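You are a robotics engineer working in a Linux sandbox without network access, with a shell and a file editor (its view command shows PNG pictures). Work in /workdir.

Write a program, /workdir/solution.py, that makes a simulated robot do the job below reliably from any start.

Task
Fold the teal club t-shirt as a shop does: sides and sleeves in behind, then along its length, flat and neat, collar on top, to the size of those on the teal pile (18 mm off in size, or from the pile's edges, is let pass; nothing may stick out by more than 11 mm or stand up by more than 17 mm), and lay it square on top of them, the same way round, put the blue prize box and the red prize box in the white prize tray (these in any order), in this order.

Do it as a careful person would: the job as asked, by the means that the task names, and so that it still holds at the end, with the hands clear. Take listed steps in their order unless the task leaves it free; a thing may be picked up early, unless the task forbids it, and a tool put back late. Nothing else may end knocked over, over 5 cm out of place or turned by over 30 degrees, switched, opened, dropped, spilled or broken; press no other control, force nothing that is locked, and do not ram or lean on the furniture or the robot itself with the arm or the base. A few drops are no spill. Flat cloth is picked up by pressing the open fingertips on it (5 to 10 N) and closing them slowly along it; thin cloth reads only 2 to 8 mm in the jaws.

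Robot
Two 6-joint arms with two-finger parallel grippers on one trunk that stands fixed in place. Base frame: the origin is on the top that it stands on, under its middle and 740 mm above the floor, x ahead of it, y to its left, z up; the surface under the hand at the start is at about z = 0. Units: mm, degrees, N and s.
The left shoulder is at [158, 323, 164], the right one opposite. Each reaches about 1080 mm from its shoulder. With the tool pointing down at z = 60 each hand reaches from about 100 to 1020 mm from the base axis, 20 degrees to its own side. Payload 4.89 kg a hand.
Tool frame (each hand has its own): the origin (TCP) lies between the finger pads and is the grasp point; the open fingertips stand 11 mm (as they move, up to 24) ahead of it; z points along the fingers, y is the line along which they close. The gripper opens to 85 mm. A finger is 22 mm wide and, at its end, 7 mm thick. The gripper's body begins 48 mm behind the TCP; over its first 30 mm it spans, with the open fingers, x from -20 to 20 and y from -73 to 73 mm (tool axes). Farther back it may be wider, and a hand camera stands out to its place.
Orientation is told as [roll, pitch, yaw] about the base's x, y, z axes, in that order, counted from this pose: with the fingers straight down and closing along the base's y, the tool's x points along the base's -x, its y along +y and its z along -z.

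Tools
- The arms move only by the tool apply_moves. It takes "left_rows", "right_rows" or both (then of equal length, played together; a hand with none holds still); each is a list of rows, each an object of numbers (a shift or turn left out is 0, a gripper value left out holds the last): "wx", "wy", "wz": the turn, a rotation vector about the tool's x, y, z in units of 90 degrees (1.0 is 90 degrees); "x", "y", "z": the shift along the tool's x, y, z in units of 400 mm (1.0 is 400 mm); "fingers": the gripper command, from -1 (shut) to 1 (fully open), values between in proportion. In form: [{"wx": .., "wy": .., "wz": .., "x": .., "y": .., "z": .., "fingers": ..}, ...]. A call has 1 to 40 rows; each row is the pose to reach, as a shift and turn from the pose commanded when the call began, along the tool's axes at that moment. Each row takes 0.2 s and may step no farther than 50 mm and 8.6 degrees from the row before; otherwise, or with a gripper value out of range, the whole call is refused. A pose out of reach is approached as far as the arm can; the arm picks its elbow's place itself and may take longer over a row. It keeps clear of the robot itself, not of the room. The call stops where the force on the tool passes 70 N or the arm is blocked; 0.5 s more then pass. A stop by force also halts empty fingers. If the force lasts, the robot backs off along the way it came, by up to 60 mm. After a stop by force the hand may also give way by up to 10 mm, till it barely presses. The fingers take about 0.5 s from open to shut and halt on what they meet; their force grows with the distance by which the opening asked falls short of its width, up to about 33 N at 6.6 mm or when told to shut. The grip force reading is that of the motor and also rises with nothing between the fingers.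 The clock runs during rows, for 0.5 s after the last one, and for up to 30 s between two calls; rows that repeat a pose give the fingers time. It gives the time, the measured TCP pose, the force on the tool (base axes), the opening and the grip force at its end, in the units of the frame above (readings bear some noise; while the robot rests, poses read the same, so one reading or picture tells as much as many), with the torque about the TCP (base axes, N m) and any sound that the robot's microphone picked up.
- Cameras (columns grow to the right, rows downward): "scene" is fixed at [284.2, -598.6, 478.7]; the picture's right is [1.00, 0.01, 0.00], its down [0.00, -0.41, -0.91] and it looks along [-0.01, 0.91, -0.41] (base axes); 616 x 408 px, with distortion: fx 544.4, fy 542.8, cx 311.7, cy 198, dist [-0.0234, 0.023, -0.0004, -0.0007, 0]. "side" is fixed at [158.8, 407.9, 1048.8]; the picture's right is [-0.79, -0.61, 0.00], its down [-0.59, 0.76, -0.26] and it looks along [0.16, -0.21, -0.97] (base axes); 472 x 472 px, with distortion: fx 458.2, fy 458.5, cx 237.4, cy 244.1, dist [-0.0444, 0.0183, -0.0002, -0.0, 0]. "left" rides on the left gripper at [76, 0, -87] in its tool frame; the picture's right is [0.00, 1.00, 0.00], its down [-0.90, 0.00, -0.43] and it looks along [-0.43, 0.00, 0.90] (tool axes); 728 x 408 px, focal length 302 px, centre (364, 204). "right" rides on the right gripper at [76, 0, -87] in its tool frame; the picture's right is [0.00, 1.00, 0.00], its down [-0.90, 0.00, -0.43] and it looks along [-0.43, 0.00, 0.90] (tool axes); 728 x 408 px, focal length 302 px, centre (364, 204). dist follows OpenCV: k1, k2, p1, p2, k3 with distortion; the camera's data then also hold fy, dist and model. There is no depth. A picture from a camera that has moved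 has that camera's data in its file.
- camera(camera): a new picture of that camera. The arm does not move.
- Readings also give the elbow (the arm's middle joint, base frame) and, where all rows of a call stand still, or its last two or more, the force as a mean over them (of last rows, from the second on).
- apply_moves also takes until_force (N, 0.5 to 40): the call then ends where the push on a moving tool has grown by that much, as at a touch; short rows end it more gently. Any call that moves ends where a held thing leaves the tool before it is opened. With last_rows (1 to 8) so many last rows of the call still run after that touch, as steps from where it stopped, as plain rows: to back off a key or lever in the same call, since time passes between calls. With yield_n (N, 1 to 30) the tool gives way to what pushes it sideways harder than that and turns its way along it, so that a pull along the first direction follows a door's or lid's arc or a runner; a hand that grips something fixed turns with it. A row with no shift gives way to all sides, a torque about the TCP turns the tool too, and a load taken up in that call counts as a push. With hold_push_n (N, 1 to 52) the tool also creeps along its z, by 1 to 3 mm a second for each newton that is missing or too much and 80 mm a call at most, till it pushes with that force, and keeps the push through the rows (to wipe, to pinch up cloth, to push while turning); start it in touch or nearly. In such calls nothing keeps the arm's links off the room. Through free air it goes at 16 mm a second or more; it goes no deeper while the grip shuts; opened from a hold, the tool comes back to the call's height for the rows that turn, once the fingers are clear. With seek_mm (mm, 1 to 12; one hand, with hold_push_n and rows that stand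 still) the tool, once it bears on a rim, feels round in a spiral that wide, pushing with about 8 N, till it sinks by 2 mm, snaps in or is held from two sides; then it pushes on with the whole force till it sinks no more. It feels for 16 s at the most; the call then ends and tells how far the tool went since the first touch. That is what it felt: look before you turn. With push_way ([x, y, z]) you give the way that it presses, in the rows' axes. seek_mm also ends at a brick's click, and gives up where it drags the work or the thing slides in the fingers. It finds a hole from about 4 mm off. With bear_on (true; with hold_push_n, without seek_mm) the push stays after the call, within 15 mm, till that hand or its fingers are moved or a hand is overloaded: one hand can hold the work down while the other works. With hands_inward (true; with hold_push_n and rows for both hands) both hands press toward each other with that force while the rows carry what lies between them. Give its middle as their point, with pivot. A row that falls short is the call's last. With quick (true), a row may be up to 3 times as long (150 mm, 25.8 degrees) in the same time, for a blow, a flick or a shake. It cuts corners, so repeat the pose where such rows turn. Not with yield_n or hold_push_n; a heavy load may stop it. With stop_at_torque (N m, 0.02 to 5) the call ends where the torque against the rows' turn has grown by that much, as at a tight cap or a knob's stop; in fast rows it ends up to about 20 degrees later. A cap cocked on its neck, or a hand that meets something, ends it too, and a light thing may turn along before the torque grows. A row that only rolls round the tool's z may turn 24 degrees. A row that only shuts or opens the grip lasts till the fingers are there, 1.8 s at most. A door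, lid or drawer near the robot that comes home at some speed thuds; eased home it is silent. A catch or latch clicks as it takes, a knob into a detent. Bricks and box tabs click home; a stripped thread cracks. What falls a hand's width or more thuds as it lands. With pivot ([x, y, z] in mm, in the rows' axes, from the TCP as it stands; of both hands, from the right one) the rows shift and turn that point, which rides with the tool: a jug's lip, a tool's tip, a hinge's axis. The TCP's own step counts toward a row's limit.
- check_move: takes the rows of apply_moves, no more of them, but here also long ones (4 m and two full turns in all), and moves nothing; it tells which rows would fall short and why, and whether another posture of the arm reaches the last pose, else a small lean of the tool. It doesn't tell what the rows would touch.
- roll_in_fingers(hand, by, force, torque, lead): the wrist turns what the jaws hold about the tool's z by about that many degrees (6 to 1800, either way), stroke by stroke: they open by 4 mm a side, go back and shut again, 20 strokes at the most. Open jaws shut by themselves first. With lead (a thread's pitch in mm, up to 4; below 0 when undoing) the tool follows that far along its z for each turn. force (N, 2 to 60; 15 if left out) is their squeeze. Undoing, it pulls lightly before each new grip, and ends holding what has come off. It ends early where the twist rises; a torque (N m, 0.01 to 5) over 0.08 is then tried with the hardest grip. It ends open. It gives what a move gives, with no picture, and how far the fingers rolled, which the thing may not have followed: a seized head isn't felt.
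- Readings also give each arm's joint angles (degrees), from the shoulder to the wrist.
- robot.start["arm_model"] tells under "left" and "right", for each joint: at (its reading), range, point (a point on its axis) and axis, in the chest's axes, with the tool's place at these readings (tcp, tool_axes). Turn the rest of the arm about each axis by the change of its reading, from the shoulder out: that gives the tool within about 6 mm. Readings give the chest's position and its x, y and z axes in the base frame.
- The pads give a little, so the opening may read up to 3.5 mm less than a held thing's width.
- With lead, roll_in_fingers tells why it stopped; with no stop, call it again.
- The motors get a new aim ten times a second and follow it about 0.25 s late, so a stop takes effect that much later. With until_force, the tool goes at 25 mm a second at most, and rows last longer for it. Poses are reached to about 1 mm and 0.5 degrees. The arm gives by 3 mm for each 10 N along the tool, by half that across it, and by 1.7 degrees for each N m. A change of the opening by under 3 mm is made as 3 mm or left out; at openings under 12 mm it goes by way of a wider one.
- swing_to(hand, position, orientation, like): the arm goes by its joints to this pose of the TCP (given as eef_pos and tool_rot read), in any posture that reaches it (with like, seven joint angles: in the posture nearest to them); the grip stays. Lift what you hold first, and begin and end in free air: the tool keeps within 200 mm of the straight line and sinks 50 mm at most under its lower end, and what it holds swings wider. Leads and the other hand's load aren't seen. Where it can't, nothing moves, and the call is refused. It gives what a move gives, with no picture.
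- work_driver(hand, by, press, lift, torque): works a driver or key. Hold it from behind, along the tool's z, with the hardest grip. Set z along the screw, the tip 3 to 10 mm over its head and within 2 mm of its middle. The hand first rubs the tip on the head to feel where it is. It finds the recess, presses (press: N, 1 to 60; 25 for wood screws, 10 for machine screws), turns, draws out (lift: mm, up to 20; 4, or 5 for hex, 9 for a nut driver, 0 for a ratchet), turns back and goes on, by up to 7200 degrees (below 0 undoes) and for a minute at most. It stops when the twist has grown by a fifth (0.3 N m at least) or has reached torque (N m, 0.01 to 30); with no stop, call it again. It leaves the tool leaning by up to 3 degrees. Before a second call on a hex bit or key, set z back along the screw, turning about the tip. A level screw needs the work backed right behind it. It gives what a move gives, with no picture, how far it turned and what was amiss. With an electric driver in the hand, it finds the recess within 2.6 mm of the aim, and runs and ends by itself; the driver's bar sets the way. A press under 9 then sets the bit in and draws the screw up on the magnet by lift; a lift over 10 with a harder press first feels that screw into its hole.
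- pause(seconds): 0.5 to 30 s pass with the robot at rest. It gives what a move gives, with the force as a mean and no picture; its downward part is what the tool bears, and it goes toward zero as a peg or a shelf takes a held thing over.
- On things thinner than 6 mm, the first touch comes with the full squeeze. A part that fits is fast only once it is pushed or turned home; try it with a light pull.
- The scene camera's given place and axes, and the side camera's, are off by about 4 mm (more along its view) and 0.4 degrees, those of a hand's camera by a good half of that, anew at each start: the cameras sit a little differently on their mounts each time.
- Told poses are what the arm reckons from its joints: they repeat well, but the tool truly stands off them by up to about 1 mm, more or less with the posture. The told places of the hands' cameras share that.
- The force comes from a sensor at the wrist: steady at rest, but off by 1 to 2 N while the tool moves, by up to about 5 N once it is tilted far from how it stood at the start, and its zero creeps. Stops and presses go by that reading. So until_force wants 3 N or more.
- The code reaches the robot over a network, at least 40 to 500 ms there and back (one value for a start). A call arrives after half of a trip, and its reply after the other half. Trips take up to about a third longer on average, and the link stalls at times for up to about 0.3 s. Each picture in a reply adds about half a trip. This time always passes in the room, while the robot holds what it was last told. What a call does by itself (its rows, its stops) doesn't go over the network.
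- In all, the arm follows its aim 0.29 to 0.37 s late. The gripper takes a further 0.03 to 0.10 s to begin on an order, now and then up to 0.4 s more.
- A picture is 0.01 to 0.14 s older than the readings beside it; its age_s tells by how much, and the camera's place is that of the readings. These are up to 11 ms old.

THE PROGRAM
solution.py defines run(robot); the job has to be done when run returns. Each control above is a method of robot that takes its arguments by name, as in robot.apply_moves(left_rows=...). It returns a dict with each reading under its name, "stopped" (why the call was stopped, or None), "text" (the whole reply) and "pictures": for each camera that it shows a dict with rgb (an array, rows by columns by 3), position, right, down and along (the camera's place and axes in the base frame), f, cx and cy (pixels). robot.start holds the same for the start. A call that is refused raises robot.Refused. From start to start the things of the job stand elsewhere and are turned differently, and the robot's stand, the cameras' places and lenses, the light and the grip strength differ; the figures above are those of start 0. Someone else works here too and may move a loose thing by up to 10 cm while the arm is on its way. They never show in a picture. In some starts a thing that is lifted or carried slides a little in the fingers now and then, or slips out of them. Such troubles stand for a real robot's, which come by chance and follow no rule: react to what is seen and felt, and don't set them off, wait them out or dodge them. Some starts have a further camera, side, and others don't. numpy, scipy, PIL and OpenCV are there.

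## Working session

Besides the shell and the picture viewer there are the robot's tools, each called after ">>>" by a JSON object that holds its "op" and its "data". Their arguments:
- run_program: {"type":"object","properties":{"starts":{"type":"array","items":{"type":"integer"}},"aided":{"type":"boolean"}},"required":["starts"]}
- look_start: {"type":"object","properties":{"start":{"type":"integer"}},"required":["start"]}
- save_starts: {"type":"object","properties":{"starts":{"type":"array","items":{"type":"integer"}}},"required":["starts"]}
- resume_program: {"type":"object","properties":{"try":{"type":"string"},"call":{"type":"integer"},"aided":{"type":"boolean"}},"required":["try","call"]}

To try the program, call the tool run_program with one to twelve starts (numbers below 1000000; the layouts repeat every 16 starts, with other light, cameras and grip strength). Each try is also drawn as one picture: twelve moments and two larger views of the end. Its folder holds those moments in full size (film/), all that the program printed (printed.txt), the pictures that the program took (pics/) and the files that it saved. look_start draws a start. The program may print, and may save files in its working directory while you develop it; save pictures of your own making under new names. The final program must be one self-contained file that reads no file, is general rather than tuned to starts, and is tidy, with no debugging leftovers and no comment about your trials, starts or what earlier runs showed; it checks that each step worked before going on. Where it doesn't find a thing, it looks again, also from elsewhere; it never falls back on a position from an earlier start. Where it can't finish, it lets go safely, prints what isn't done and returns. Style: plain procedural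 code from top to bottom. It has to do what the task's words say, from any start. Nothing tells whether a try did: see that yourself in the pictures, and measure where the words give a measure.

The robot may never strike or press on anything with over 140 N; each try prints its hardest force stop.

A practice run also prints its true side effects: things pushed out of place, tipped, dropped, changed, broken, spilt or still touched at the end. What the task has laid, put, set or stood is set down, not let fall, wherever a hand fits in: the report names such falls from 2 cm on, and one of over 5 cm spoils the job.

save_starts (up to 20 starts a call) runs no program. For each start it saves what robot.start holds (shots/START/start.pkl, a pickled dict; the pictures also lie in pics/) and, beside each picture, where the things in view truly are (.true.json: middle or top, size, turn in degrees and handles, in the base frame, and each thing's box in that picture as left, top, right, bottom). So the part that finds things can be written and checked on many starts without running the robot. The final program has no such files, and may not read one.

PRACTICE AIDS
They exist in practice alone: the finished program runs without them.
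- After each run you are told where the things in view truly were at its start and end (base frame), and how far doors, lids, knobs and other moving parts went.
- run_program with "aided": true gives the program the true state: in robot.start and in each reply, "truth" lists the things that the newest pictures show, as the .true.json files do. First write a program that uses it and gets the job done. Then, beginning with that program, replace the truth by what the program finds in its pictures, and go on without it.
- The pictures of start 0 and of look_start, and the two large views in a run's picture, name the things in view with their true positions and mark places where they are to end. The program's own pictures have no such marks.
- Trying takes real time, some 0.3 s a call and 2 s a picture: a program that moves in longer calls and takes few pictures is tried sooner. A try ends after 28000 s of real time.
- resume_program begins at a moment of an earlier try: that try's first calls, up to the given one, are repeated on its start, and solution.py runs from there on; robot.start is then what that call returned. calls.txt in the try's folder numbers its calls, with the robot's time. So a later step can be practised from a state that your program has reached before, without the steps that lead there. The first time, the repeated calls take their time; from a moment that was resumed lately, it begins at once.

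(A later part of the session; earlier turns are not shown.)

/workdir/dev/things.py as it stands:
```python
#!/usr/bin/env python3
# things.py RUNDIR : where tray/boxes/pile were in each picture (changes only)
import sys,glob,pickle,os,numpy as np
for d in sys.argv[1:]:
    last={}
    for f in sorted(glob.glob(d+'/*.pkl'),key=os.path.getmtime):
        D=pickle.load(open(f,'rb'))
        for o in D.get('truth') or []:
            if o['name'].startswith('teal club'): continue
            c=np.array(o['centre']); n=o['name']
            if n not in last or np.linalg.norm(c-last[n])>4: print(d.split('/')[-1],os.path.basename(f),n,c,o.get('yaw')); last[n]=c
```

```bash
cd /workdir; sed -i "s/c=np.array(o\['centre'\])/c=np.array(o.get('centre') or o.get('top') or [0,0,0])/" dev/things.py; python3 dev/things.py runs/022_start145; python3 - <<'E'
import pickle
D=pickle.load(open('/workdir/runs/022_start145/p01_look_from.pkl','rb'))
for o in D['truth']: print(o)
E
tail -50 runs/022_start145/log.txt | cut -c1-170
```

```text
022_start145 p01_look_from.pkl blue prize box [359.  18.  20.] 87.0
022_start145 p01_look_from.pkl prize tray [315. 223.   4.] -94.0
022_start145 p01_look_from.pkl red prize box [443.  13.  20.] 87.0
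022_start145 p01_look_from.pkl white prize tray [315. 223.  18.] -94.0
022_start145 p01_look_from.pkl folded club t-shirt [ 87. 190.  31.] -87.0
022_start145 p01_look_from.pkl prize board [401.  16.   4.] 87.0
022_start145 p01_look_from.pkl folded club t-shirt [ 97. 196.  10.] -90.0
022_start145 p02_look_from.pkl folded club t-shirt [ 87. 190.  31.] -87.0
022_start145 p02_look_from.pkl folded club t-shirt [ 97. 196.  10.] -90.0
022_start145 p03_look_from.pkl folded club t-shirt [ 87. 190.  31.] -87.0
022_start145 p03_look_from.pkl folded club t-shirt [ 97. 196.  10.] -90.0
022_start145 p04_look_from.pkl folded club t-shirt [ 87. 190.  31.] -87.0
022_start145 p04_look_from.pkl folded club t-shirt [ 97. 196.  10.] -90.0
022_start145 hover054.pkl folded club t-shirt [ 87. 190.  31.] -87.0
022_start145 hover068.pkl folded club t-shirt [ 97. 196.  10.] -90.0
022_start145 hover068.pkl folded club t-shirt [ 87. 190.  31.] -87.0
022_start145 hover082.pkl folded club t-shirt [ 97. 196.  10.] -90.0
022_start145 hover082.pkl folded club t-shirt [ 87. 190.  31.] -87.0
022_start145 hover096.pkl folded club t-shirt [ 97. 196.  10.] -90.0
022_start145 hover096.pkl folded club t-shirt [ 87. 190.  31.] -87.0
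022_start145 hover110.pkl folded club t-shirt [ 97. 196.  10.] -90.0
022_start145 hover110.pkl folded club t-shirt [ 87. 190.  31.] -87.0
022_start145 hover124.pkl folded club t-shirt [ 97. 196.  10.] -90.0
022_start145 hover124.pkl folded club t-shirt [ 87. 190.  31.] -87.0
022_start145 p19_fold_side.pkl folded club t-shirt [ 97. 196.  10.] -90.0
022_start145 p19_fold_side.pkl folded club t-shirt [ 87. 190.  31.] -87.0
022_start145 hover135.pkl folded club t-shirt [ 97. 196.  10.] -90.0
022_start145 hover135.pkl folded club t-shirt [ 87. 190.  31.] -87.0
022_start145 hover148.pkl folded club t-shirt [ 97. 196.  10.] -90.0
022_start145 p28_lay_on_pile.pkl folded club t-shirt [ 87. 190.  31.] -87.0
022_start145 p28_lay_on_pile.pkl folded club t-shirt [ 97. 196.  10.] -90.0
022_start145 p29_lay_on_pile.pkl folded club t-shirt [ 87. 190.  31.] -87.0
022_start145 p29_lay_on_pile.pkl folded club t-shirt [ 97. 196.  10.] -90.0
022_start145 p30_lay_on_pile.pkl folded club t-shirt [ 87. 190.  31.] -87.0
022_start145 p30_lay_on_pile.pkl folded club t-shirt [ 97. 196.  10.] -90.0
022_start145 p31_look_from.pkl folded club t-shirt [ 87. 190.  31.] -87.0
022_start145 p31_look_from.pkl folded club t-shirt [ 97. 196.  10.] -90.0
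022_start145 end.pkl folded club t-shirt [ 87. 190.  31.] -87.0
022_start145 end.pkl folded club t-shirt [ 97. 196.  10.] -90.0
022_start145 p32_look_from.pkl folded club t-shirt [ 87. 190.  31.] -87.0
022_start145 p32_look_from.pkl folded club t-shirt [ 97. 196.  10.] -90.0
022_start145 e1.pkl folded club t-shirt [ 87. 190.  31.] -87.0
022_start145 e1.pkl folded club t-shirt [ 97. 196.  10.] -90.0
022_start145 e2.pkl folded club t-shirt [ 87. 190.  31.] -87.0
022_start145 e2.pkl folded club t-shirt [ 97. 196.  10.] -90.0
022_start145 e3.pkl folded club t-shirt [ 87. 190.  31.] -87.0
022_start145 e3.pkl folded club t-shirt [ 97. 196.  10.] -90.0
022_start145 pat.pkl folded club t-shirt [ 87. 190.  31.] -87.0
022_start145 pat.pkl folded club t-shirt [ 97. 196.  10.] -90.0
022_start145 p33_look_from.pkl folded club t-shirt [ 87. 190.  31.] -87.0
022_start145 p33_look_from.pkl folded club t-shirt [ 97. 196.  10.] -90.0
022_start145 endp.pkl folded club t-shirt [ 87. 190.  31.] -87.0
022_start145 endp.pkl folded club t-shirt [ 97. 196.  10.] -90.0
022_start145 p34_look_from.pkl folded club t-shirt [ 87. 190.  31.] -87.0
022_start145 p34_look_from.pkl folded club t-shirt [ 97. 196.  10.] -90.0
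022_start145 e1p.pkl folded club t-shirt [ 87. 190.  31.] -87.0
022_start145 e1p.pkl folded club t-shirt [ 97. 196.  10.] -90.0
022_start145 e2p.pkl folded club t-shirt [ 87. 190.  31.] -87.0
022_start145 e2p.pkl folded club t-shirt [ 97. 196.  10.] -90.0
022_start145 e3p.pkl folded club t-shirt [ 87. 190.  31.] -87.0
022_start145 e3p.pkl folded club t-shirt [ 97. 196.  10.] -90.0
022_start145 p35_look_from.pkl folded club t-shirt [ 87. 190.  31.] -87.0
022_start145 p35_look_from.pkl folded club t-shirt [ 97. 196.  10.] -90.0
022_start145 p36_take_box.pkl folded club t-shirt [ 87. 190.  31.] -87.0
022_start145 p36_take_box.pkl folded club t-shirt [ 97. 196.  10.] -90.0
022_start145 p37_look_from.pkl blue prize box [317. 263.  16.] 177.0
022_start145 p37_look_from.pkl folded club t-shirt [ 87. 190.  31.] -87.0
022_start145 p37_look_from.pkl folded club t-shirt [ 97. 196.  10.] -90.0
022_start145 p38_take_box.pkl folded club t-shirt [ 87. 190.  31.] -87.0
022_start145 p38_take_box.pkl folded club t-shirt [ 97. 196.  10.] -90.0
022_start145 p39_look_from.pkl blue prize box [303. 335.  16.] 178.0
022_start145 p39_look_from.pkl prize tray [302. 296.   4.] -93.0
022_start145 p39_look_from.pkl red prize box [313. 185.  12.] 87.0
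022_start145 p39_look_from.pkl folded club t-shirt [ 87. 190.  31.] -87.0
022_start145 p39_look_from.pkl folded club t-shirt [ 97. 196.  10.] -90.0
022_start145 p39_look_from.pkl white prize tray [302. 296.  18.] -93.0
022_start145 p40_take_box.pkl folded club t-shirt [ 87. 190.  31.] -87.0
022_start145 p40_take_box.pkl folded club t-shirt [ 97. 196.  10.] -90.0
022_start145 p41_look_from.pkl red prize box [299. 259.  16.] 85.0
022_start145 p41_look_from.pkl folded club t-shirt [ 87. 190.  31.] -87.0
022_start145 p41_look_from.pkl folded club t-shirt [ 97. 196.  10.] -90.0
{'name': 'teal club t-shirt', 'centre': [430.0, 640.0, 2.0], 'corners': [[173.0, 826.0, 3.0], [167.0, 462.0, 2.0], [553.0, 363.0, 3.0], [561.0, 912.0, 3.0]], 'top_z': 7.0, 'own_corners': [[167.0, 462.0, 2.0], [173.0, 826.0, 3.0], [561.0, 912.0, 3.0], [553.0, 363.0, 3.0]], 'lies_open': 1.0, 'neck': [654.0, 636.0, 2.0]}
{'name': 'blue prize box', 'centre': [359.0, 18.0, 20.0], 'size': [50.0, 50.0, 24.0], 'yaw': 87.0, 'tilt': 0, 'foot_top_z': [8.0, 32.0]}
{'name': 'prize tray', 'top': [315.0, 223.0, 4.0], 'size': [164.0, 104.0], 'yaw': -94.0}
{'name': 'red prize box', 'centre': [443.0, 13.0, 20.0], 'size': [50.0, 50.0, 24.0], 'yaw': 87.0, 'tilt': 0, 'foot_top_z': [8.0, 32.0]}
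{'name': 'white prize tray', 'centre': [315.0, 223.0, 18.0], 'size': [170.0, 110.0, 35.0], 'yaw': -94.0, 'tilt': 0, 'foot_top_z': [0.0, 35.0]}
{'name': 'folded club t-shirt', 'centre': [87.0, 190.0, 31.0], 'size': [215.0, 244.0, 21.0], 'yaw': -87.0, 'tilt': 0, 'foot_top_z': [21.0, 41.0]}
{'name': 'prize board', 'centre': [401.0, 16.0, 4.0], 'size': [80.0, 160.0, 8.0], 'yaw': 87.0, 'tilt': 0, 'foot_top_z': [0.0, 8.0]}
{'name': 'folded club t-shirt', 'centre': [97.0, 196.0, 10.0], 'size': [215.0, 244.0, 21.0], 'yaw': -90.0, 'tilt': 0, 'foot_top_z': [-2.0, 22.0]}
[244] t=483.5 real=3675 r q=[251.1, 150.6, 249.5, 0.3, -0.2, 0.3] F=[-0.5, 0.7, -0.4] w=60.3 g=0.0 
[245] t=485.5 real=3677 r q=[161.6, 189.9, 308.9, 0.0, -24.8, -0.1] F=[0.1, 1.2, -0.4] w=85.2 g=0.1 
PIC p33_look_from [246] {'centre': [98.0, 197.0, 50.0], 'top_z': 75.0, 'own_corners': [[192.0, 327.0, 2.0], [196.0, 118.0, 49.0], [148.0, 212.0, 55.0], [213.0, 243.0, 26.
ENDp {'name': 'teal club t-shirt', 'centre': [98.0, 197.0, 50.0], 'corners': [[-20.0, 93.0, 61.0], [210.0, 86.0, 36.0], [201.0, 335.0, 37.0], [-6.0, 277.0, 50.0]], 'top_z
[248] t=488.0 real=3681 r q=[302.1, 189.7, 307.8, -0.0, -54.9, -0.2] F=[-0.4, 2.5, -0.6] w=85.2 g=0.0 
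PIC p34_look_from [249] {'centre': [98.0, 197.0, 50.0], 'top_z': 75.0, 'own_corners': [[192.0, 327.0, 2.0], [196.0, 118.0, 49.0], [148.0, 212.0, 55.0], [213.0, 243.0, 26.
[251] t=493.1 real=3689 r q=[316.1, 203.1, 268.6, 146.6, -9.7, -0.0] F=[-0.7, 0.6, 0.5] w=85.2 g=0.3 
[252] t=496.9 real=3693 r q=[278.6, 206.8, 117.8, 178.4, -48.0, 1.5] F=[-0.4, 2.4, -0.4] w=85.2 g=0.0 
[254] t=498.6 real=3696 r q=[278.9, 207.0, 248.3, 178.4, -47.7, 1.6] F=[-1.1, 2.1, -1.0] w=85.2 g=0.0 
[255] t=503.4 real=3701 r q=[182.6, 3.8, 118.2, 125.0, -27.9, 39.2] F=[0.9, 1.1, 0.0] w=85.2 g=0.0 
[257] t=505.0 real=3703 r q=[183.1, 3.6, 248.5, 124.8, -27.5, 39.4] F=[0.5, 1.7, -1.1] w=85.2 g=0.1 
[258] t=509.3 real=3710 r q=[299.6, 101.1, 279.4, 0.1, -0.4, 0.2] F=[-0.4, 0.6, -0.1] w=85.2 g=0.1 
[259] t=510.9 real=3712 r q=[250.1, 89.7, 321.2, 0.1, -9.8, -0.2] F=[0.3, 1.4, -0.7] w=85.2 g=0.0 
PIC p35_look_from [260] {'centre': [98.0, 197.0, 50.0], 'top_z': 75.0, 'own_corners': [[192.0, 327.0, 2.0], [196.0, 118.0, 49.0], [148.0, 212.0, 55.0], [213.0, 243.0, 26.
[261] t=514.6 real=3718 r q=[357.3, 16.8, 109.9, -4.0, -0.3, 0.2] F=[0.1, 0.9, -0.4] w=85.2 g=0.0 
PIC p36_take_box [262] {'centre': [98.0, 197.0, 50.0], 'top_z': 75.0, 'own_corners': [[192.0, 327.0, 2.0], [196.0, 118.0, 49.0], [148.0, 212.0, 55.0], [213.0, 243.0, 26.0
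[263] t=516.2 real=3721 r q=[361.0, 18.5, 67.8, -4.0, 0.4, -0.2] F=[0.0, 1.0, 0.3] w=78.3 g=0.1 
[264] t=518.5 real=3724 r q=[361.2, 17.9, 32.3, -4.0, -0.3, 0.1] F=[0.1, 1.4, 0.1] w=78.3 g=0.1 
[265] t=520.6 real=3727 r q=[361.4, 18.0, 32.7, -4.0, 0.2, 0.1] F=[-0.3, 1.0, 2.4] w=50.4 g=36.6 
[266] t=522.0 real=3730 r q=[360.5, 17.7, 73.1, -4.0, -0.1, -0.2] F=[0.0, 1.1, -1.4] w=50.4 g=37.0 
[267] t=526.2 real=3736 r q=[317.5, 264.8, 72.7, 86.9, 0.0, 0.3] F=[0.1, 0.6, -0.2] w=50.1 g=36.8 
[268] t=529.6 real=3741 r q=[317.5, 265.3, 28.7, 86.9, 0.1, -0.1] F=[0.1, 1.2, 1.0] w=50.1 g=36.6 STOP stopped in row 14 (right hand): the force on the tool changed by as
[269] t=531.2 real=3742 r q=[317.5, 265.3, 28.7, 86.9, 0.1, -0.1] F=[-0.1, 1.0, 0.0] w=63.9 g=0.0 
[270] t=533.5 real=3745 r q=[317.0, 265.1, 159.8, 86.9, 0.1, -0.1] F=[-0.2, 1.5, -0.3] w=63.9 g=0.1 
[271] t=536.9 real=3749 r q=[250.6, 89.9, 321.3, 0.4, -10.2, 0.0] F=[-0.2, 1.8, -0.2] w=84.9 g=0.1 
PIC p37_look_from [272] {'centre': [98.0, 197.0, 50.0], 'top_z': 75.0, 'own_corners': [[192.0, 327.0, 2.0], [196.0, 118.0, 49.0], [148.0, 212.0, 55.0], [213.0, 243.0, 26.
[273] t=540.8 real=3755 r q=[440.1, 10.5, 110.3, -4.2, 0.1, -0.1] F=[-0.4, 1.3, 0.1] w=84.9 g=0.1 
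PIC p38_take_box [274] {'centre': [98.0, 197.0, 50.0], 'top_z': 75.0, 'own_corners': [[192.0, 327.0, 2.0], [196.0, 118.0, 49.0], [148.0, 212.0, 55.0], [213.0, 243.0, 26.0
[275] t=544.6 real=3759 r q=[444.2, 13.2, 68.1, 85.9, 0.0, 0.1] F=[-0.1, 0.9, -0.1] w=78.0 g=0.1 
[276] t=546.8 real=3761 r q=[443.8, 13.0, 32.1, 85.8, 0.0, 0.2] F=[0.0, 1.2, -0.2] w=78.0 g=0.1 
[277] t=548.9 real=3763 r q=[444.1, 13.1, 32.5, 86.4, 0.2, -0.1] F=[-0.5, 0.9, 2.4] w=50.1 g=36.8 
[278] t=550.3 real=3765 r q=[443.8, 13.1, 73.2, 85.8, -0.3, -0.5] F=[-0.2, 1.1, -0.6] w=50.1 g=36.3 
[279] t=553.1 real=3769 r q=[312.5, 185.0, 73.7, 86.8, 0.0, 0.3] F=[0.2, 0.5, -0.2] w=50.1 g=36.7 
[280] t=556.0 real=3772 r q=[313.0, 185.4, 39.8, 86.9, 0.0, 0.2] F=[-0.1, 1.7, 0.8] w=50.1 g=36.7 STOP stopped in row 11 (right hand): the force on the tool changed by as
[281] t=557.6 real=3775 r q=[313.0, 185.3, 39.8, 86.9, 0.0, 0.2] F=[-0.3, 1.4, 0.0] w=63.9 g=0.1 
[282] t=560.0 real=3778 r q=[313.2, 185.0, 160.3, 86.9, 0.0, 0.2] F=[-0.4, 0.9, -0.3] w=63.9 g=0.0 
[283] t=563.4 real=3781 r q=[249.7, 90.6, 320.6, 0.1, -9.9, -0.2] F=[-0.2, 1.4, -0.5] w=84.9 g=0.0 
PIC p39_look_from [284] {'centre': [98.0, 197.0, 50.0], 'top_z': 75.0, 'own_corners': [[192.0, 327.0, 2.0], [196.0, 118.0, 49.0], [148.0, 212.0, 55.0], [213.0, 243.0, 26.
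[285] t=566.8 real=3786 r q=[310.4, 183.7, 110.0, -3.9, -0.0, -0.2] F=[-0.3, 0.4, 0.3] w=84.9 g=0.1 
PIC p40_take_box [286] {'centre': [98.0, 197.0, 50.0], 'top_z': 75.0, 'own_corners': [[192.0, 327.0, 2.0], [196.0, 118.0, 49.0], [148.0, 212.0, 55.0], [213.0, 243.0, 26.0
[287] t=570.3 real=3790 r q=[311.9, 185.5, 68.4, 86.2, -0.0, -0.1] F=[-0.7, 1.1, 0.3] w=78.0 g=0.0 
[288] t=572.6 real=3792 r q=[310.9, 185.4, 31.9, 85.7, 0.0, 0.0] F=[-0.3, 1.3, 0.8] w=78.0 g=0.1 
[289] t=574.7 real=3794 r q=[311.1, 184.6, 32.4, 86.2, 0.0, 0.0] F=[-0.2, 1.7, 0.3] w=50.1 g=36.5 
[290] t=576.1 real=3796 r q=[310.4, 184.8, 74.1, 85.8, 0.0, 0.1] F=[0.0, 1.1, -1.0] w=50.1 g=36.8 
[291] t=578.0 real=3800 r q=[298.2, 259.4, 73.8, 85.2, -0.1, 0.3] F=[-0.2, 0.7, -0.7] w=50.1 g=36.1 
[292] t=581.0 real=3805 r q=[298.8, 259.3, 36.5, 85.2, 0.1, -0.1] F=[-0.1, 1.1, 1.3] w=50.1 g=36.2 STOP stopped in row 12 (right hand): the force on the tool changed by a
[293] t=582.6 real=3807 r q=[298.8, 259.3, 36.5, 85.2, 0.1, -0.1] F=[-0.4, 1.0, 0.3] w=63.9 g=0.1 
[294] t=584.8 real=3809 r q=[298.9, 258.7, 160.1, 85.2, 0.1, -0.0] F=[0.0, 0.7, -0.8] w=63.9 g=0.0 
[295] t=588.2 real=3813 r q=[249.2, 90.7, 320.9, -0.3, -10.1, 0.3] F=[-0.2, 1.4, -0.3] w=84.9 g=0.1 
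PIC p41_look_from [296] {'centre': [98.0, 197.0, 50.0], 'top_z': 75.0, 'own_corners': [[192.0, 327.0, 2.0], [196.0, 118.0, 49.0], [148.0, 212.0, 55.0], [213.0, 243.0, 26.
```

```bash
cd /workdir; END=end N="e1" python3 dev/endv.py 030 031; grep -v "^\[" runs/031_start150/log.txt | cut -c1-260; grep "^\[" runs/031_start150/log.txt | cut -c1-200 | tail -32
```

```text
030_start144 top 79.0 centre [-2. -2.] 53.0 corners [(-116, -100, 66), (100, -122, 45), (114, 105, 38), (-99, 99, 75)] own [(117, 50, 48), (106, -63, 49), (33, 30, 61), (30, -54, 52), (123, -13, 42)]
031_start150 top 76.0 centre [-10. -10.] 53.0 corners [(-126, -98, 72), (93, -132, 44), (105, 94, 53), (-107, 94, 66)] own [(111, 62, 49), (100, -96, 49), (30, 30, 53), (30, -54, 55), (115, -30, 43)]
PIC p01_overview [2] {'centre': [448.0, 659.0, 6.0], 'top_z': 23.0, 'own_corners': [[206.0, 631.0, 14.0], [200.0, 676.0, 17.0], [574.0, 615.0, 5.0], [583.0, 703.0, 20.0]]}
15:97/-94 60:99/-97 120:101/-100 180:101/-103 240:101/-104 300:101/-106 360:99/-111 420:97/-117 450:99/-119 a -2..485
W (30.0, [[204.0, 652.0, 13.0], [202.0, 657.0, 25.0], [572.0, 614.0, 5.0], [580.0, 702.0, 20.0]])
W (74.0, [[232.0, 648.0, 62.0], [233.0, 653.0, 73.0], [572.0, 614.0, 5.0], [580.0, 703.0, 20.0]])
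W (132.0, [[295.0, 651.0, 119.0], [301.0, 656.0, 129.0], [572.0, 614.0, 5.0], [580.0, 702.0, 20.0]])
W (142.0, [[395.0, 654.0, 129.0], [401.0, 659.0, 139.0], [572.0, 614.0, 5.0], [580.0, 702.0, 20.0]])
W (123.0, [[493.0, 656.0, 110.0], [497.0, 662.0, 121.0], [572.0, 614.0, 5.0], [580.0, 702.0, 20.0]])
W (57.0, [[607.0, 657.0, 44.0], [608.0, 662.0, 56.0], [585.0, 615.0, 5.0], [597.0, 704.0, 7.0]])
W (63.0, [[621.0, 641.0, 55.0], [626.0, 677.0, 59.0], [585.0, 615.0, 5.0], [597.0, 704.0, 8.0]])
PIC p02_overview [24] {'centre': [556.0, 661.0, 14.0], 'top_z': 63.0, 'own_corners': [[621.0, 641.0, 55.0], [626.0, 677.0, 59.0], [585.0, 615.0, 5.0], [597.0, 704.0, 8.0]]}
PACKET [460.22642848 663.53824807  -0.83386206] 220.70818338626324 208.0807334285168
BASE2 24 {'left': [2.549607618308339, 1.1102745939063006], 'right': [0.760500819921982, 3.0712714351671977]} [193.5855163482088, 650.2462143318661, 2.7366767562893157] [458.9867749488983, 654.503387998922] [[-32.95654235013349, 200.73857462167825, -0.399038757
PIC p03_overview [30] {'centre': [496.0, 390.0, 13.0], 'top_z': 59.0, 'own_corners': [[510.0, 492.0, 37.0], [487.0, 447.0, 59.0], [524.0, 433.0, 5.0], [440.0, 412.0, 10.0]]}
PACKET [528.90206094 297.68411581 110.6379338 ] 230.44219208388859 209.5968910576373
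BASE3 30 {'left': [2.549607618308339, 1.1102745939063006], 'right': [0.760500819921982, 3.0712714351671977]} [193.5855163482088, 650.2462143318661, 2.7366767562893157] [458.9867749488983, 654.503387998922] [[-32.95654235013349, 200.73857462167825, -0.399038757
SCOOP True [8. 8.]
PIC p04_lay_on_pile [37] {'centre': [477.0, 288.0, 202.0], 'top_z': 318.0, 'own_corners': [[540.0, 319.0, 83.0], [409.0, 289.0, 82.0], [523.0, 284.0, 167.0], [436.0, 275.0, 160.0]]}
PIC p05_lay_on_pile [39] {'centre': [309.0, 196.0, 213.0], 'top_z': 331.0, 'own_corners': [[301.0, 271.0, 91.0], [290.0, 132.0, 91.0], [326.0, 237.0, 178.0], [309.0, 154.0, 169.0]]}
PIC p06_lay_on_pile [40] {'centre': [315.0, 196.0, 213.0], 'top_z': 331.0, 'own_corners': [[318.0, 270.0, 91.0], [309.0, 132.0, 90.0], [335.0, 237.0, 179.0], [320.0, 154.0, 170.0]]}
PIC p07_lay_on_pile [42] {'centre': [76.0, 192.0, 53.0], 'top_z': 84.0, 'own_corners': [[196.0, 264.0, 49.0], [184.0, 106.0, 49.0], [115.0, 232.0, 52.0], [114.0, 148.0, 55.0]]}
BASE4 47 {'left': [2.549607618308339, 1.1102745939063006], 'right': [0.760500819921982, 3.0712714351671977]} [193.5855163482088, 650.2462143318661, 2.7366767562893157] [458.9867749488983, 654.503387998922] [[-32.95654235013349, 200.73857462167825, -0.399038757
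PIC p08_look_from [49] {'centre': [75.0, 192.0, 53.0], 'top_z': 76.0, 'own_corners': [[196.0, 264.0, 49.0], [185.0, 106.0, 49.0], [115.0, 232.0, 53.0], [115.0, 148.0, 55.0]]}
END {'name': 'teal club t-shirt', 'centre': [75.0, 192.0, 53.0], 'corners': [[-41.0, 104.0, 72.0], [178.0, 70.0, 44.0], [190.0, 296.0, 53.0], [-22.0, 296.0, 66.0]], 'top_z': 76.0, 'own_corners': [[196.0, 264.0, 49.0], [185.0, 106.0, 49.0], [115.0, 232.0, 53.0]
PIC p09_look_from [52] {'centre': [75.0, 192.0, 53.0], 'top_z': 76.0, 'own_corners': [[196.0, 264.0, 49.0], [185.0, 106.0, 49.0], [115.0, 232.0, 53.0], [115.0, 148.0, 55.0]]}
[5] t=199.2 real=11 l q=[208.5, 654.1, 34.5, 2.5, -0.1, -0.1] F=[0.6, -0.7, 0.4] w=84.8 g=0.0 
[6] t=203.8 real=42 l q=[208.9, 655.3, 29.1, 2.4, -0.0, 0.2] F=[1.5, 0.2, 6.3] w=7.2 g=18.7 
[8] t=205.5 real=58 l q=[241.4, 651.3, 75.2, 2.7, -20.0, -0.8] F=[0.2, -0.3, 0.0] w=7.2 g=18.6 
[10] t=207.1 real=76 l q=[309.4, 654.7, 128.1, 2.7, -40.0, -1.9] F=[-1.0, -0.7, 0.8] w=7.2 g=18.5 
[12] t=209.7 real=110 l q=[409.8, 657.4, 137.1, 2.9, -44.9, -2.4] F=[-0.7, 0.1, 1.1] w=7.2 g=18.7 
[14] t=211.4 real=132 l q=[505.6, 659.8, 121.1, 2.9, -32.1, -1.5] F=[-1.1, -0.5, 0.8] w=7.2 g=18.9 
[16] t=213.2 real=149 l q=[617.0, 660.3, 57.5, 2.8, -20.0, -1.1] F=[-1.1, -1.0, 1.3] w=7.2 g=18.8 
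[18] t=216.1 real=172 l q=[617.7, 660.0, 56.6, 2.8, -19.8, -1.1] F=[-0.5, -0.9, 1.1] w=40.4 g=0.0 
[19] t=217.7 real=182 l q=[631.4, 660.8, 130.2, 2.8, -19.7, -1.1] F=[0.0, -1.0, 0.3] w=40.4 g=0.1 
[20] t=219.3 real=185 l q=[494.4, 665.8, 250.9, 2.6, -0.1, -0.0] F=[1.3, -0.2, -0.2] w=40.4 g=0.0 
[22] t=224.1 real=189 r q=[399.2, -60.3, 300.1, 0.2, -0.1, 0.1] F=[0.0, 0.7, -0.3] w=85.2 g=0.0 
[23] t=226.7 real=192 l q=[409.7, 667.9, 490.3, -0.1, -0.0, -0.1] F=[0.6, -0.8, 0.2] w=85.2 g=0.1 
[25] t=230.3 real=201 l q=[575.6, 662.2, 34.0, -0.6, 0.1, -0.1] F=[0.8, -0.9, 1.6] w=85.2 g=0.2 
[26] t=232.2 real=217 l q=[575.9, 662.0, 29.6, -0.6, 0.1, -0.1] F=[0.5, -0.9, 1.8] w=85.2 g=0.4 
[27] t=238.2 real=280 l q=[519.0, 405.6, 22.6, 138.0, 0.3, 0.2] F=[1.0, 1.0, 4.4] w=85.2 g=0.1 
[28] t=239.4 real=294 l q=[519.0, 404.8, 100.9, 137.9, -0.1, 0.2] F=[0.8, -0.5, -0.4] w=85.2 g=0.0 
[29] t=244.8 real=305 l q=[409.8, 405.8, 489.7, -0.1, -1.3, -0.3] F=[1.3, -0.8, -0.2] w=85.2 g=0.1 
[31] t=249.6 real=312 l q=[558.1, 339.5, 220.7, -143.5, -4.1, 3.4] F=[1.1, -0.5, -0.3] w=50.0 g=0.1 
[32] t=250.7 real=313 l q=[581.2, 327.6, 204.9, -159.3, -4.9, 3.4] F=[0.0, -0.4, 0.2] w=50.0 g=0.0 
[33] t=253.3 real=316 r q=[472.2, 280.9, 210.2, 20.5, -3.5, 17.6] F=[0.1, 0.4, -0.3] w=50.0 g=0.0 
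[34] t=255.1 real=325 l q=[581.4, 328.4, 34.9, -159.2, -4.7, 3.9] F=[1.4, -0.4, 0.9] w=50.4 g=0.0 r q=[473.0, 281.9, 40.8, 20.6, -3.6, 18.2] F=[0.0, 0.1, -0.5] w=50.0 g=0.1 
[35] t=262.3 real=466 l q=[581.5, 329.3, 32.1, -159.6, -4.4, 3.7] F=[0.8, 0.3, 7.7] w=8.0 g=14.6 r q=[472.3, 287.0, 29.1, 20.9, -3.5, 18.5] F=[0.7, -0.8, 7.1] w=8.0 g=23.2 
[36] t=265.7 real=520 l q=[538.1, 297.8, 316.5, -159.1, -4.5, 3.6] F=[1.3, 0.0, -0.3] w=8.0 g=13.4 r q=[429.0, 253.9, 314.5, 20.4, -3.4, 17.9] F=[0.5, 0.6, -1.1] w=6.8 g=19.9 
[38] t=269.6 real=573 l q=[314.0, 257.6, 327.9, -90.7, 0.1, -2.9] F=[1.2, -1.1, -0.3] w=7.6 g=12.5 r q=[313.4, 139.0, 328.4, 89.6, 0.1, 3.0] F=[0.1, 1.0, -0.6] w=6.8 g=20.0 
[41] t=275.3 real=662 l q=[-16.6, 254.0, 79.8, -90.1, 27.2, 7.8] F=[2.0, -0.5, 1.3] w=7.6 g=12.7 r q=[4.0, 142.9, 81.6, 89.5, -29.1, -0.3] F=[2.7, 0.7, 0.7] w=6.8 g=19.9 
[43] t=277.2 real=686 l q=[-17.8, 254.2, 79.6, -90.1, 27.1, 7.8] F=[1.7, -0.3, 0.4] w=30.4 g=0.0 r q=[4.0, 142.8, 80.8, 89.5, -29.1, -0.3] F=[0.4, 0.0, 0.8] w=29.6 g=0.1 
[44] t=278.8 real=700 l q=[-34.3, 254.7, 149.8, -90.2, 27.0, 7.7] F=[2.3, -1.7, 0.0] w=30.4 g=0.1 r q=[-14.6, 143.1, 151.1, 89.5, -29.0, -0.3] F=[0.9, 0.6, -0.5] w=30.0 g=0.0 
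[45] t=282.1 real=715 l q=[315.2, 256.9, 329.9, -90.3, 0.1, -2.7] F=[0.5, -0.3, -0.7] w=30.4 g=0.1 r q=[314.4, 139.3, 327.8, 89.7, -0.3, 3.1] F=[-0.2, 0.2, -0.6] w=30.0 g=0.0 
[46] t=285.2 real=719 r q=[400.4, -59.5, 300.4, 0.1, -0.0, 0.2] F=[0.1, 0.4, -0.1] w=85.2 g=0.2 
[47] t=291.3 real=751 l q=[101.1, 900.8, 318.6, -0.2, -0.0, -0.1] F=[1.0, -0.7, 0.1] w=85.2 g=0.0 
[48] t=294.1 real=755 r q=[162.5, 190.6, 306.9, -0.1, -25.0, -0.2] F=[0.8, 0.6, -0.6] w=85.2 g=0.0 
[51] t=296.6 real=761 r q=[302.2, 189.6, 308.4, -0.3, -54.9, 0.3] F=[1.0, 0.0, -1.2] w=85.2 g=0.1 
```

View /workdir/v/t.png

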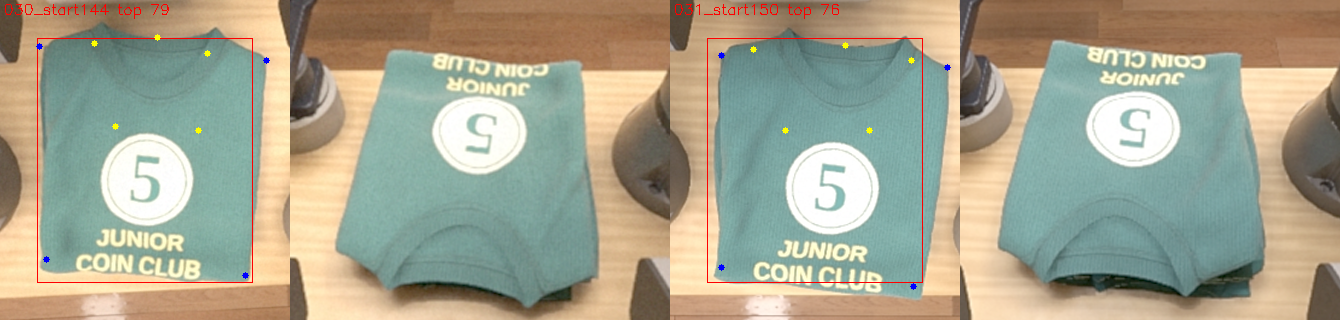

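```bash
cd /workdir; for d in runs/022_start1*; do echo -n "${d##*_} "; grep -o "'widths': ([0-9, ]*)" $d/log.txt | tr '\n' ' '; grep STRIP $d/log.txt | cut -c7-; echo; done | grep -v '^$'; for d in runs/021_start1*; do echo -n "${d##*_} "; grep STRIP $d/log.txt | cut -c7-; echo; done | grep -v '^$'; python3 dev/st.py 022 0.62; cat dev/lay3.py | head -60
```

```text
start144 'widths': (194, 204) 15:98/-97 60:101/-99 120:105/-102 180:108/-103 240:111/-102 300:112/-103 360:112/-103 420:110/-105 450:109/-106 a -1..492
start145 'widths': (180, 200) 15:90/-84 60:93/-84 120:96/-86 180:99/-87 240:103/-84 300:104/-87 360:103/-103 420:105/-115 450:103/-104 a -1..483
start146 'widths': (194, 204) 15:97/-99 60:100/-100 120:103/-103 180:105/-106 240:106/-106 300:107/-106 360:105/-102 420:109/-109 450:109/-112 a -1..490
start147 'widths': (180, 200) 15:89/-87 60:94/-91 120:96/-94 180:98/-95 240:100/-96 300:102/-90 360:99/-101 420:98/-107 450:97/-107 a -0..483
start148 'widths': (194, 204) 15:97/-110 60:98/-109 120:100/-104 180:102/-98 240:104/-100 300:105/-105 360:104/-115 420:102/-123 450:99/-116 a -2..485
start149 'widths': (180, 200) 15:90/-85 60:93/-85 120:97/-87 180:99/-89 240:100/-86 300:101/-95 360:98/-111 420:97/-120 450:98/-102 a -1..481
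start150 'widths': (194, 204) 15:97/-94 60:98/-97 120:101/-100 180:101/-103 240:101/-104 300:101/-106 360:99/-111 420:97/-117 450:99/-119 a -2..485
start151 'widths': (180, 200) 15:92/-93 60:94/-93 120:96/-94 180:98/-95 240:101/-95 300:103/-91 360:101/-103 420:105/-111 450:105/-112 a 0..489
start152 'widths': (194, 204) 
start153 'widths': (180, 200) 15:91/-81 60:94/-84 120:96/-87 180:98/-90 240:100/-93 300:103/-99 360:101/-109 420:101/-116 450:101/-116 a 1..483
start154 'widths': (194, 204) 15:97/-103 60:96/-102 120:100/-97 180:103/-95 240:106/-98 300:108/-101 360:104/-109 420:105/-114 450:103/-116 a -2..483
start155 'widths': (180, 200) 15:90/-92 60:93/-91 120:96/-93 180:98/-94 240:99/-96 300:100/-90 360:100/-103 420:98/-113 450:96/-114 a 2..487
start128 
start130 
start131 
start133 
start135 
start138 
start139 
start140 
exec(open('/workdir/dev/caps.py').read())
from scipy.optimize import minimize
from multiprocessing import Pool
import sys
piles=[(np.array([x,y],float),t) for x,y,t in ((32,177,0),(32,218,0),(89,177,-3),(89,218,5),(85,198,4),(60,198,-4))]
def gaps(a,z,r,apart=116):
    out=[]
    for c,th in piles:
        u=unit(th); v=unit(th+90); f=c-114*u; side=(f-(-50,200))@(0.27,0.45); p=f+a*u
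        out.append(min(clear(tipq(p+apart/2*v,z,th-90,r[0],r[1]+r[4]*side),tipq(p-apart/2*v,z,th+90,r[2],r[3]+r[4]*side))))
    return out
def fit(job):
    a,z,r0=job
    def cost(r):
        r=np.r_[r[:4],r[4]/20]; g=np.array([x[0] for x in gaps(a,z,r)])
        return (np.maximum(38-g,0)**2).sum()+0.01*((r[0]-15)**2+(r[2]-15)**2+r[1]**2+r[3]**2)+0.02*((r[:4]-r0[:4])**2).sum()
    x0=np.r_[r0[:4],r0[4]*20]
    r=minimize(cost,x0,method='Nelder-Mead',options=dict(maxfev=300,initial_simplex=x0+np.vstack([np.zeros(5),6*np.eye(5)]))).x; r[4]/=20
    return (a,z,*np.round(r[:4]).astype(int).tolist(),round(r[4],2)),['%.0f%s/%s'%g for g in gaps(a,z,r)]
L=np.array([(322, 305, 0, -3, 0, 3, 0), (242, 285, 0, -3, 0, 3, 0), (207, 262, 0, -3, 0, 3, 0),
 (162, 222, 6, 3, -1, 7, 0.1), (117, 175, 11, 1, -3, 4, 0.4), (72, 125, 21, 7, -14, 2, 0.8),(37, 85, 20, 9, -27, -1, 0.9), (15, 58, 25, 5, -32, -6, 0.75)])[::-1]
path=[(250,228),(230,228),(205,192),(185,192),(150,152),(135,152),(95,112),(85,112),(50,80),(26,58)]
with Pool(8) as p:
    for r in p.map(fit,[(a,z,np.array([np.interp(a,L[:,0],L[:,i]) for i in range(2,7)])) for a,z in path]): print(*r)
```

View /workdir/v/t.png

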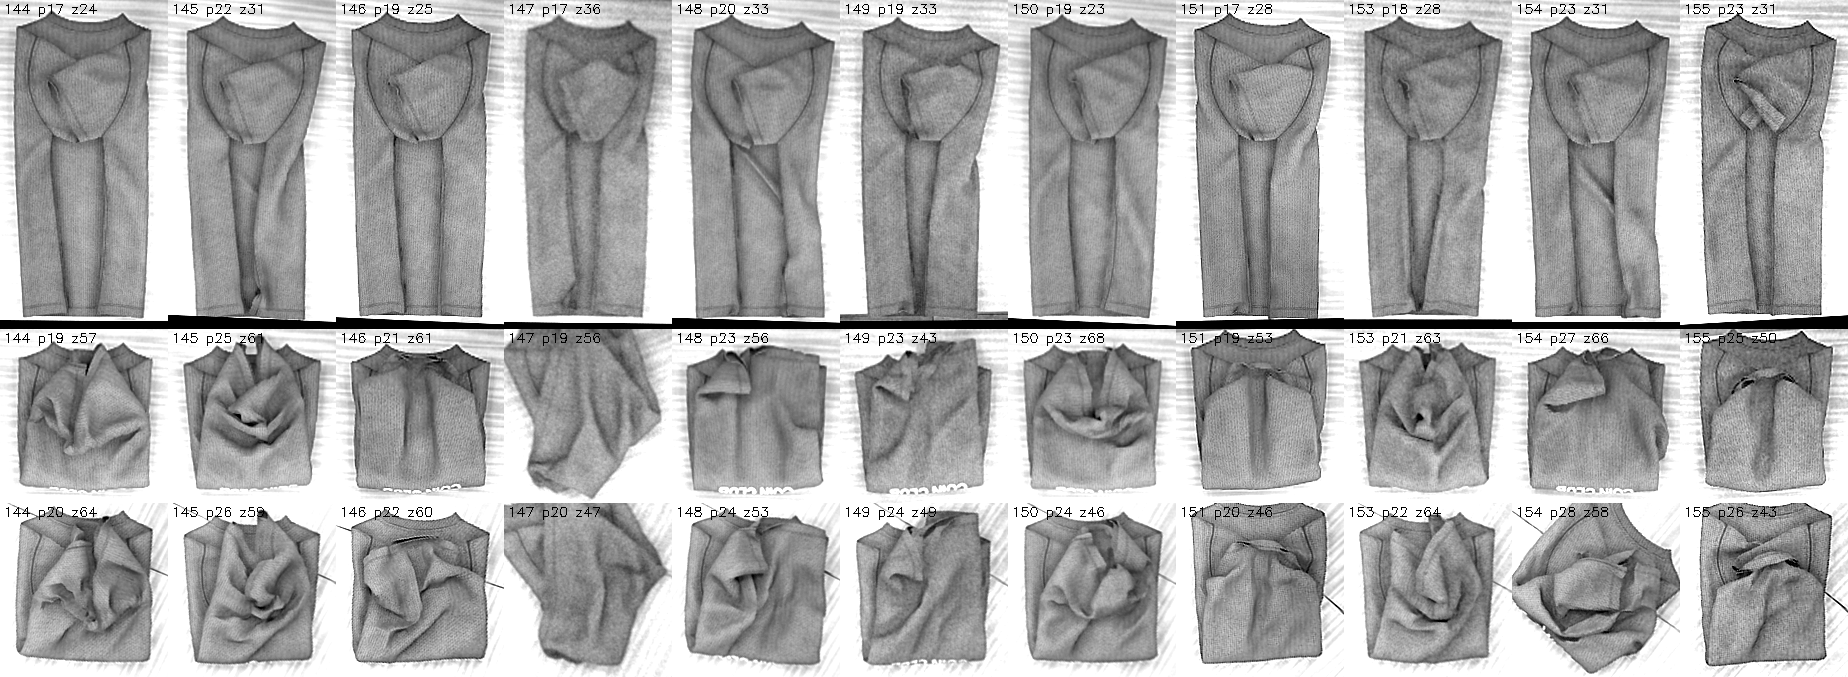

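```bash
cd /workdir; cat > dev/things.py <<'E'
#!/usr/bin/env python3
# things.py RUNDIR : jumps of tray/boxes/pile between pictures
import sys,glob,pickle,os,numpy as np
for d in sys.argv[1:]:
    last={}
    for f in sorted(glob.glob(d+'/*.pkl'),key=os.path.getmtime):
        try: D=pickle.load(open(f,'rb'))
        except Exception: continue
        if not isinstance(D,dict): continue
        for o in D.get('truth') or []:
            if o['name'].startswith('teal club') or 'centre' not in o: continue
            c=np.array(o['centre']); n=o['name']+(str(int(c[2]>20)) if o['name'].startswith('folded') else '')
            if n in last and np.linalg.norm(c-last[n])>4: print(d.split('/')[-1],os.path.basename(f),n,last[n],'->',c,o.get('yaw'))
            if n not in last or np.linalg.norm(c-last[n])>4: last[n]=c
E
python3 dev/things.py runs/01[5-9]* runs/02[0-2]* | cut -c1-150
```

```text
020_start1 p20_put_box_in_tray.pkl blue prize box [359.  18.  20.] -> [321. 259.  60.] 175.0
020_start1 p21_look_from.pkl blue prize box [321. 259.  60.] -> [321. 259.  16.] 176.0
020_start10 p20_put_box_in_tray.pkl blue prize box [354.  38.  20.] -> [305. 265.  62.] 179.0
020_start10 p21_look_from.pkl blue prize box [305. 265.  62.] -> [305. 265.  16.] 179.0
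020_start11 p25_put_box_in_tray.pkl blue prize box [371. -27.  20.] -> [312. 256.  61.] 179.0
020_start11 p26_look_from.pkl blue prize box [312. 256.  61.] -> [312. 257.  16.] 179.0
020_start13 p20_put_box_in_tray.pkl blue prize box [406.   3.  20.] -> [309. 257.  61.] -1.0
020_start13 p21_look_from.pkl blue prize box [309. 257.  61.] -> [311. 255.  16.] -1.0
020_start13 p29_put_box_in_tray.pkl red prize box [333.  45.  20.] -> [309. 174.  61.] -93.0
020_start13 p30_look_from.pkl red prize box [309. 174.  61.] -> [308. 173.  16.] -93.0
020_start2 p22_put_box_in_tray.pkl blue prize box [357.  60.  20.] -> [317. 271.  61.] -1.0
020_start2 p23_look_from.pkl blue prize box [317. 271.  61.] -> [318. 270.  16.] -1.0
020_start4 p20_put_box_in_tray.pkl blue prize box [348.  14.  20.] -> [314. 277.  56.] 180.0
020_start4 p21_look_from.pkl blue prize box [314. 277.  56.] -> [313. 277.  16.] -180.0
020_start6 p21_put_box_in_tray.pkl blue prize box [418.  44.  20.] -> [311. 261.  61.] -1.0
020_start6 p22_look_from.pkl blue prize box [311. 261.  61.] -> [311. 261.  16.] 0.0
020_start6 p30_put_box_in_tray.pkl red prize box [334.  45.  20.] -> [309. 178.  62.] -93.0
020_start6 p31_look_from.pkl red prize box [309. 178.  62.] -> [309. 178.  16.] -93.0
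020_start7 p20_put_box_in_tray.pkl blue prize box [344.  56.  20.] -> [261. 254.  63.] -2.0
021_start128 p31_look_from.pkl blue prize box [432.   4.  20.] -> [309. 263.  16.] 0.0
021_start128 p33_look_from.pkl red prize box [351.  26.  20.] -> [310. 180.  16.] -90.0
021_start130 p29_look_from.pkl blue prize box [357.  60.  20.] -> [316. 273.  16.] -2.0
021_start130 p31_look_from.pkl red prize box [273.  60.  20.] -> [315. 191.  16.] -92.0
021_start133 p33_look_from.pkl blue prize box [369.  58.  20.] -> [308. 258.  16.] 1.0
021_start133 p35_look_from.pkl red prize box [409. -16.  20.] -> [309. 174.  16.] 1.0
021_start135 p29_look_from.pkl blue prize box [344.  56.  20.] -> [261. 263.  16.] 0.0
021_start138 p27_look_from.pkl blue prize box [354.  38.  20.] -> [304. 268.  16.] -179.0
021_start138 p29_look_from.pkl red prize box [420. -14.  20.] -> [305. 188.  16.] -179.0
021_start139 p30_look_from.pkl blue prize box [371. -27.  20.] -> [311. 258.  16.] -179.0
021_start139 p32_look_from.pkl red prize box [386.  56.  20.] -> [310. 179.  16.] 180.0
021_start140 p29_look_from.pkl blue prize box [348.  63.  20.] -> [310. 266.  16.] 3.0
021_start140 p31_look_from.pkl red prize box [323. -17.  20.] -> [315. 184.  16.] 5.0
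022_start144 p31_look_from.pkl blue prize box [432.   4.  20.] -> [311. 260.  16.] 0.0
022_start144 p33_look_from.pkl red prize box [351.  26.  20.] -> [312. 183.  16.] -90.0
022_start145 p37_look_from.pkl blue prize box [359.  18.  20.] -> [317. 263.  16.] 177.0
022_start145 p39_look_from.pkl blue prize box [317. 263.  16.] -> [303. 335.  16.] 178.0
022_start145 p39_look_from.pkl red prize box [443.  13.  20.] -> [313. 185.  12.] 87.0
022_start145 p39_look_from.pkl white prize tray [315. 223.  18.] -> [302. 296.  18.] -93.0
022_start145 p41_look_from.pkl red prize box [313. 185.  12.] -> [299. 259.  16.] 85.0
022_start146 p33_look_from.pkl blue prize box [357.  60.  20.] -> [317. 274.  16.] -1.0
022_start146 p35_look_from.pkl red prize box [273.  60.  20.] -> [302.  51.  20.] -91.0
022_start146 p37_look_from.pkl red prize box [302.  51.  20.] -> [315. 198.  16.] -91.0
022_start148 p35_look_from.pkl blue prize box [348.  14.  20.] -> [313. 278.  16.] -179.0
022_start148 p37_look_from.pkl red prize box [423.  51.  20.] -> [313. 200.  16.] 91.0
022_start149 p35_look_from.pkl blue prize box [369.  58.  20.] -> [309. 258.  16.] 2.0
022_start149 p37_look_from.pkl red prize box [409. -16.  20.] -> [313. 179.  16.] 2.0
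022_start150 p35_look_from.pkl blue prize box [418.  44.  20.] -> [309. 262.  16.] 1.0
022_start150 p37_look_from.pkl red prize box [334.  45.  20.] -> [311. 183.  16.] -89.0
022_start151 p31_look_from.pkl blue prize box [344.  56.  20.] -> [260. 262.  16.] 1.0
022_start151 p33_look_from.pkl red prize box [270.  16.  20.] -> [260. 183.  16.] -91.0
022_start153 p33_look_from.pkl blue prize box [357.  60.  20.] -> [319. 269.  16.] -1.0
022_start153 p35_look_from.pkl red prize box [273.  60.  20.] -> [316. 190.  16.] -92.0
022_start154 p39_look_from.pkl blue prize box [354.  38.  20.] -> [303. 268.  16.] 179.0
022_start154 p41_look_from.pkl red prize box [420. -14.  20.] -> [301. 189.  16.] 179.0
022_start155 p37_look_from.pkl blue prize box [371. -27.  20.] -> [312. 262.  16.] -179.0
022_start155 p39_look_from.pkl red prize box [386.  56.  20.] -> [313. 184.  16.] -178.0
```

```bash
cd /workdir; python3 - <<'E'
import glob,pickle,cv2,numpy as np
ims=[]
for d,n in (('031_start150','p05'),('031_start150','p06'),('030_start144','p06'),('030_start144','p07')):
    f=glob.glob('runs/%s/%s_lay*.png'%(d,n))
    ims.append(cv2.imread(f[0]) if f else np.zeros((408,728,3),'u1'))
cv2.imwrite('v/t.png',np.vstack([np.hstack(ims[:2]),np.hstack(ims[2:])]))
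E
ls runs/030_start144/*.png
```

```text
runs/030_start144/e1.png
runs/030_start144/end.png
runs/030_start144/film.png
runs/030_start144/p01_overview.png
runs/030_start144/p01_top.png
runs/030_start144/p02_overview.png
runs/030_start144/p02_top.png
runs/030_start144/p03_overview.png
runs/030_start144/p03_top.png
runs/030_start144/p04_overview.png
runs/030_start144/p04_top.png
runs/030_start144/p05_lay_on_pile.png
runs/030_start144/p06_lay_on_pile.png
runs/030_start144/p07_lay_on_pile.png
runs/030_start144/p08_lay_on_pile.png
runs/030_start144/p09_look_from.png
runs/030_start144/p10_look_from.png
runs/030_start144/w003.png
runs/030_start144/w009.png
runs/030_start144/w014.png
runs/030_start144/w016.png
runs/030_start144/w018.png
runs/030_start144/w020.png
runs/030_start144/w022.png
runs/030_start144/w024.png
runs/030_start144/w028.png
```

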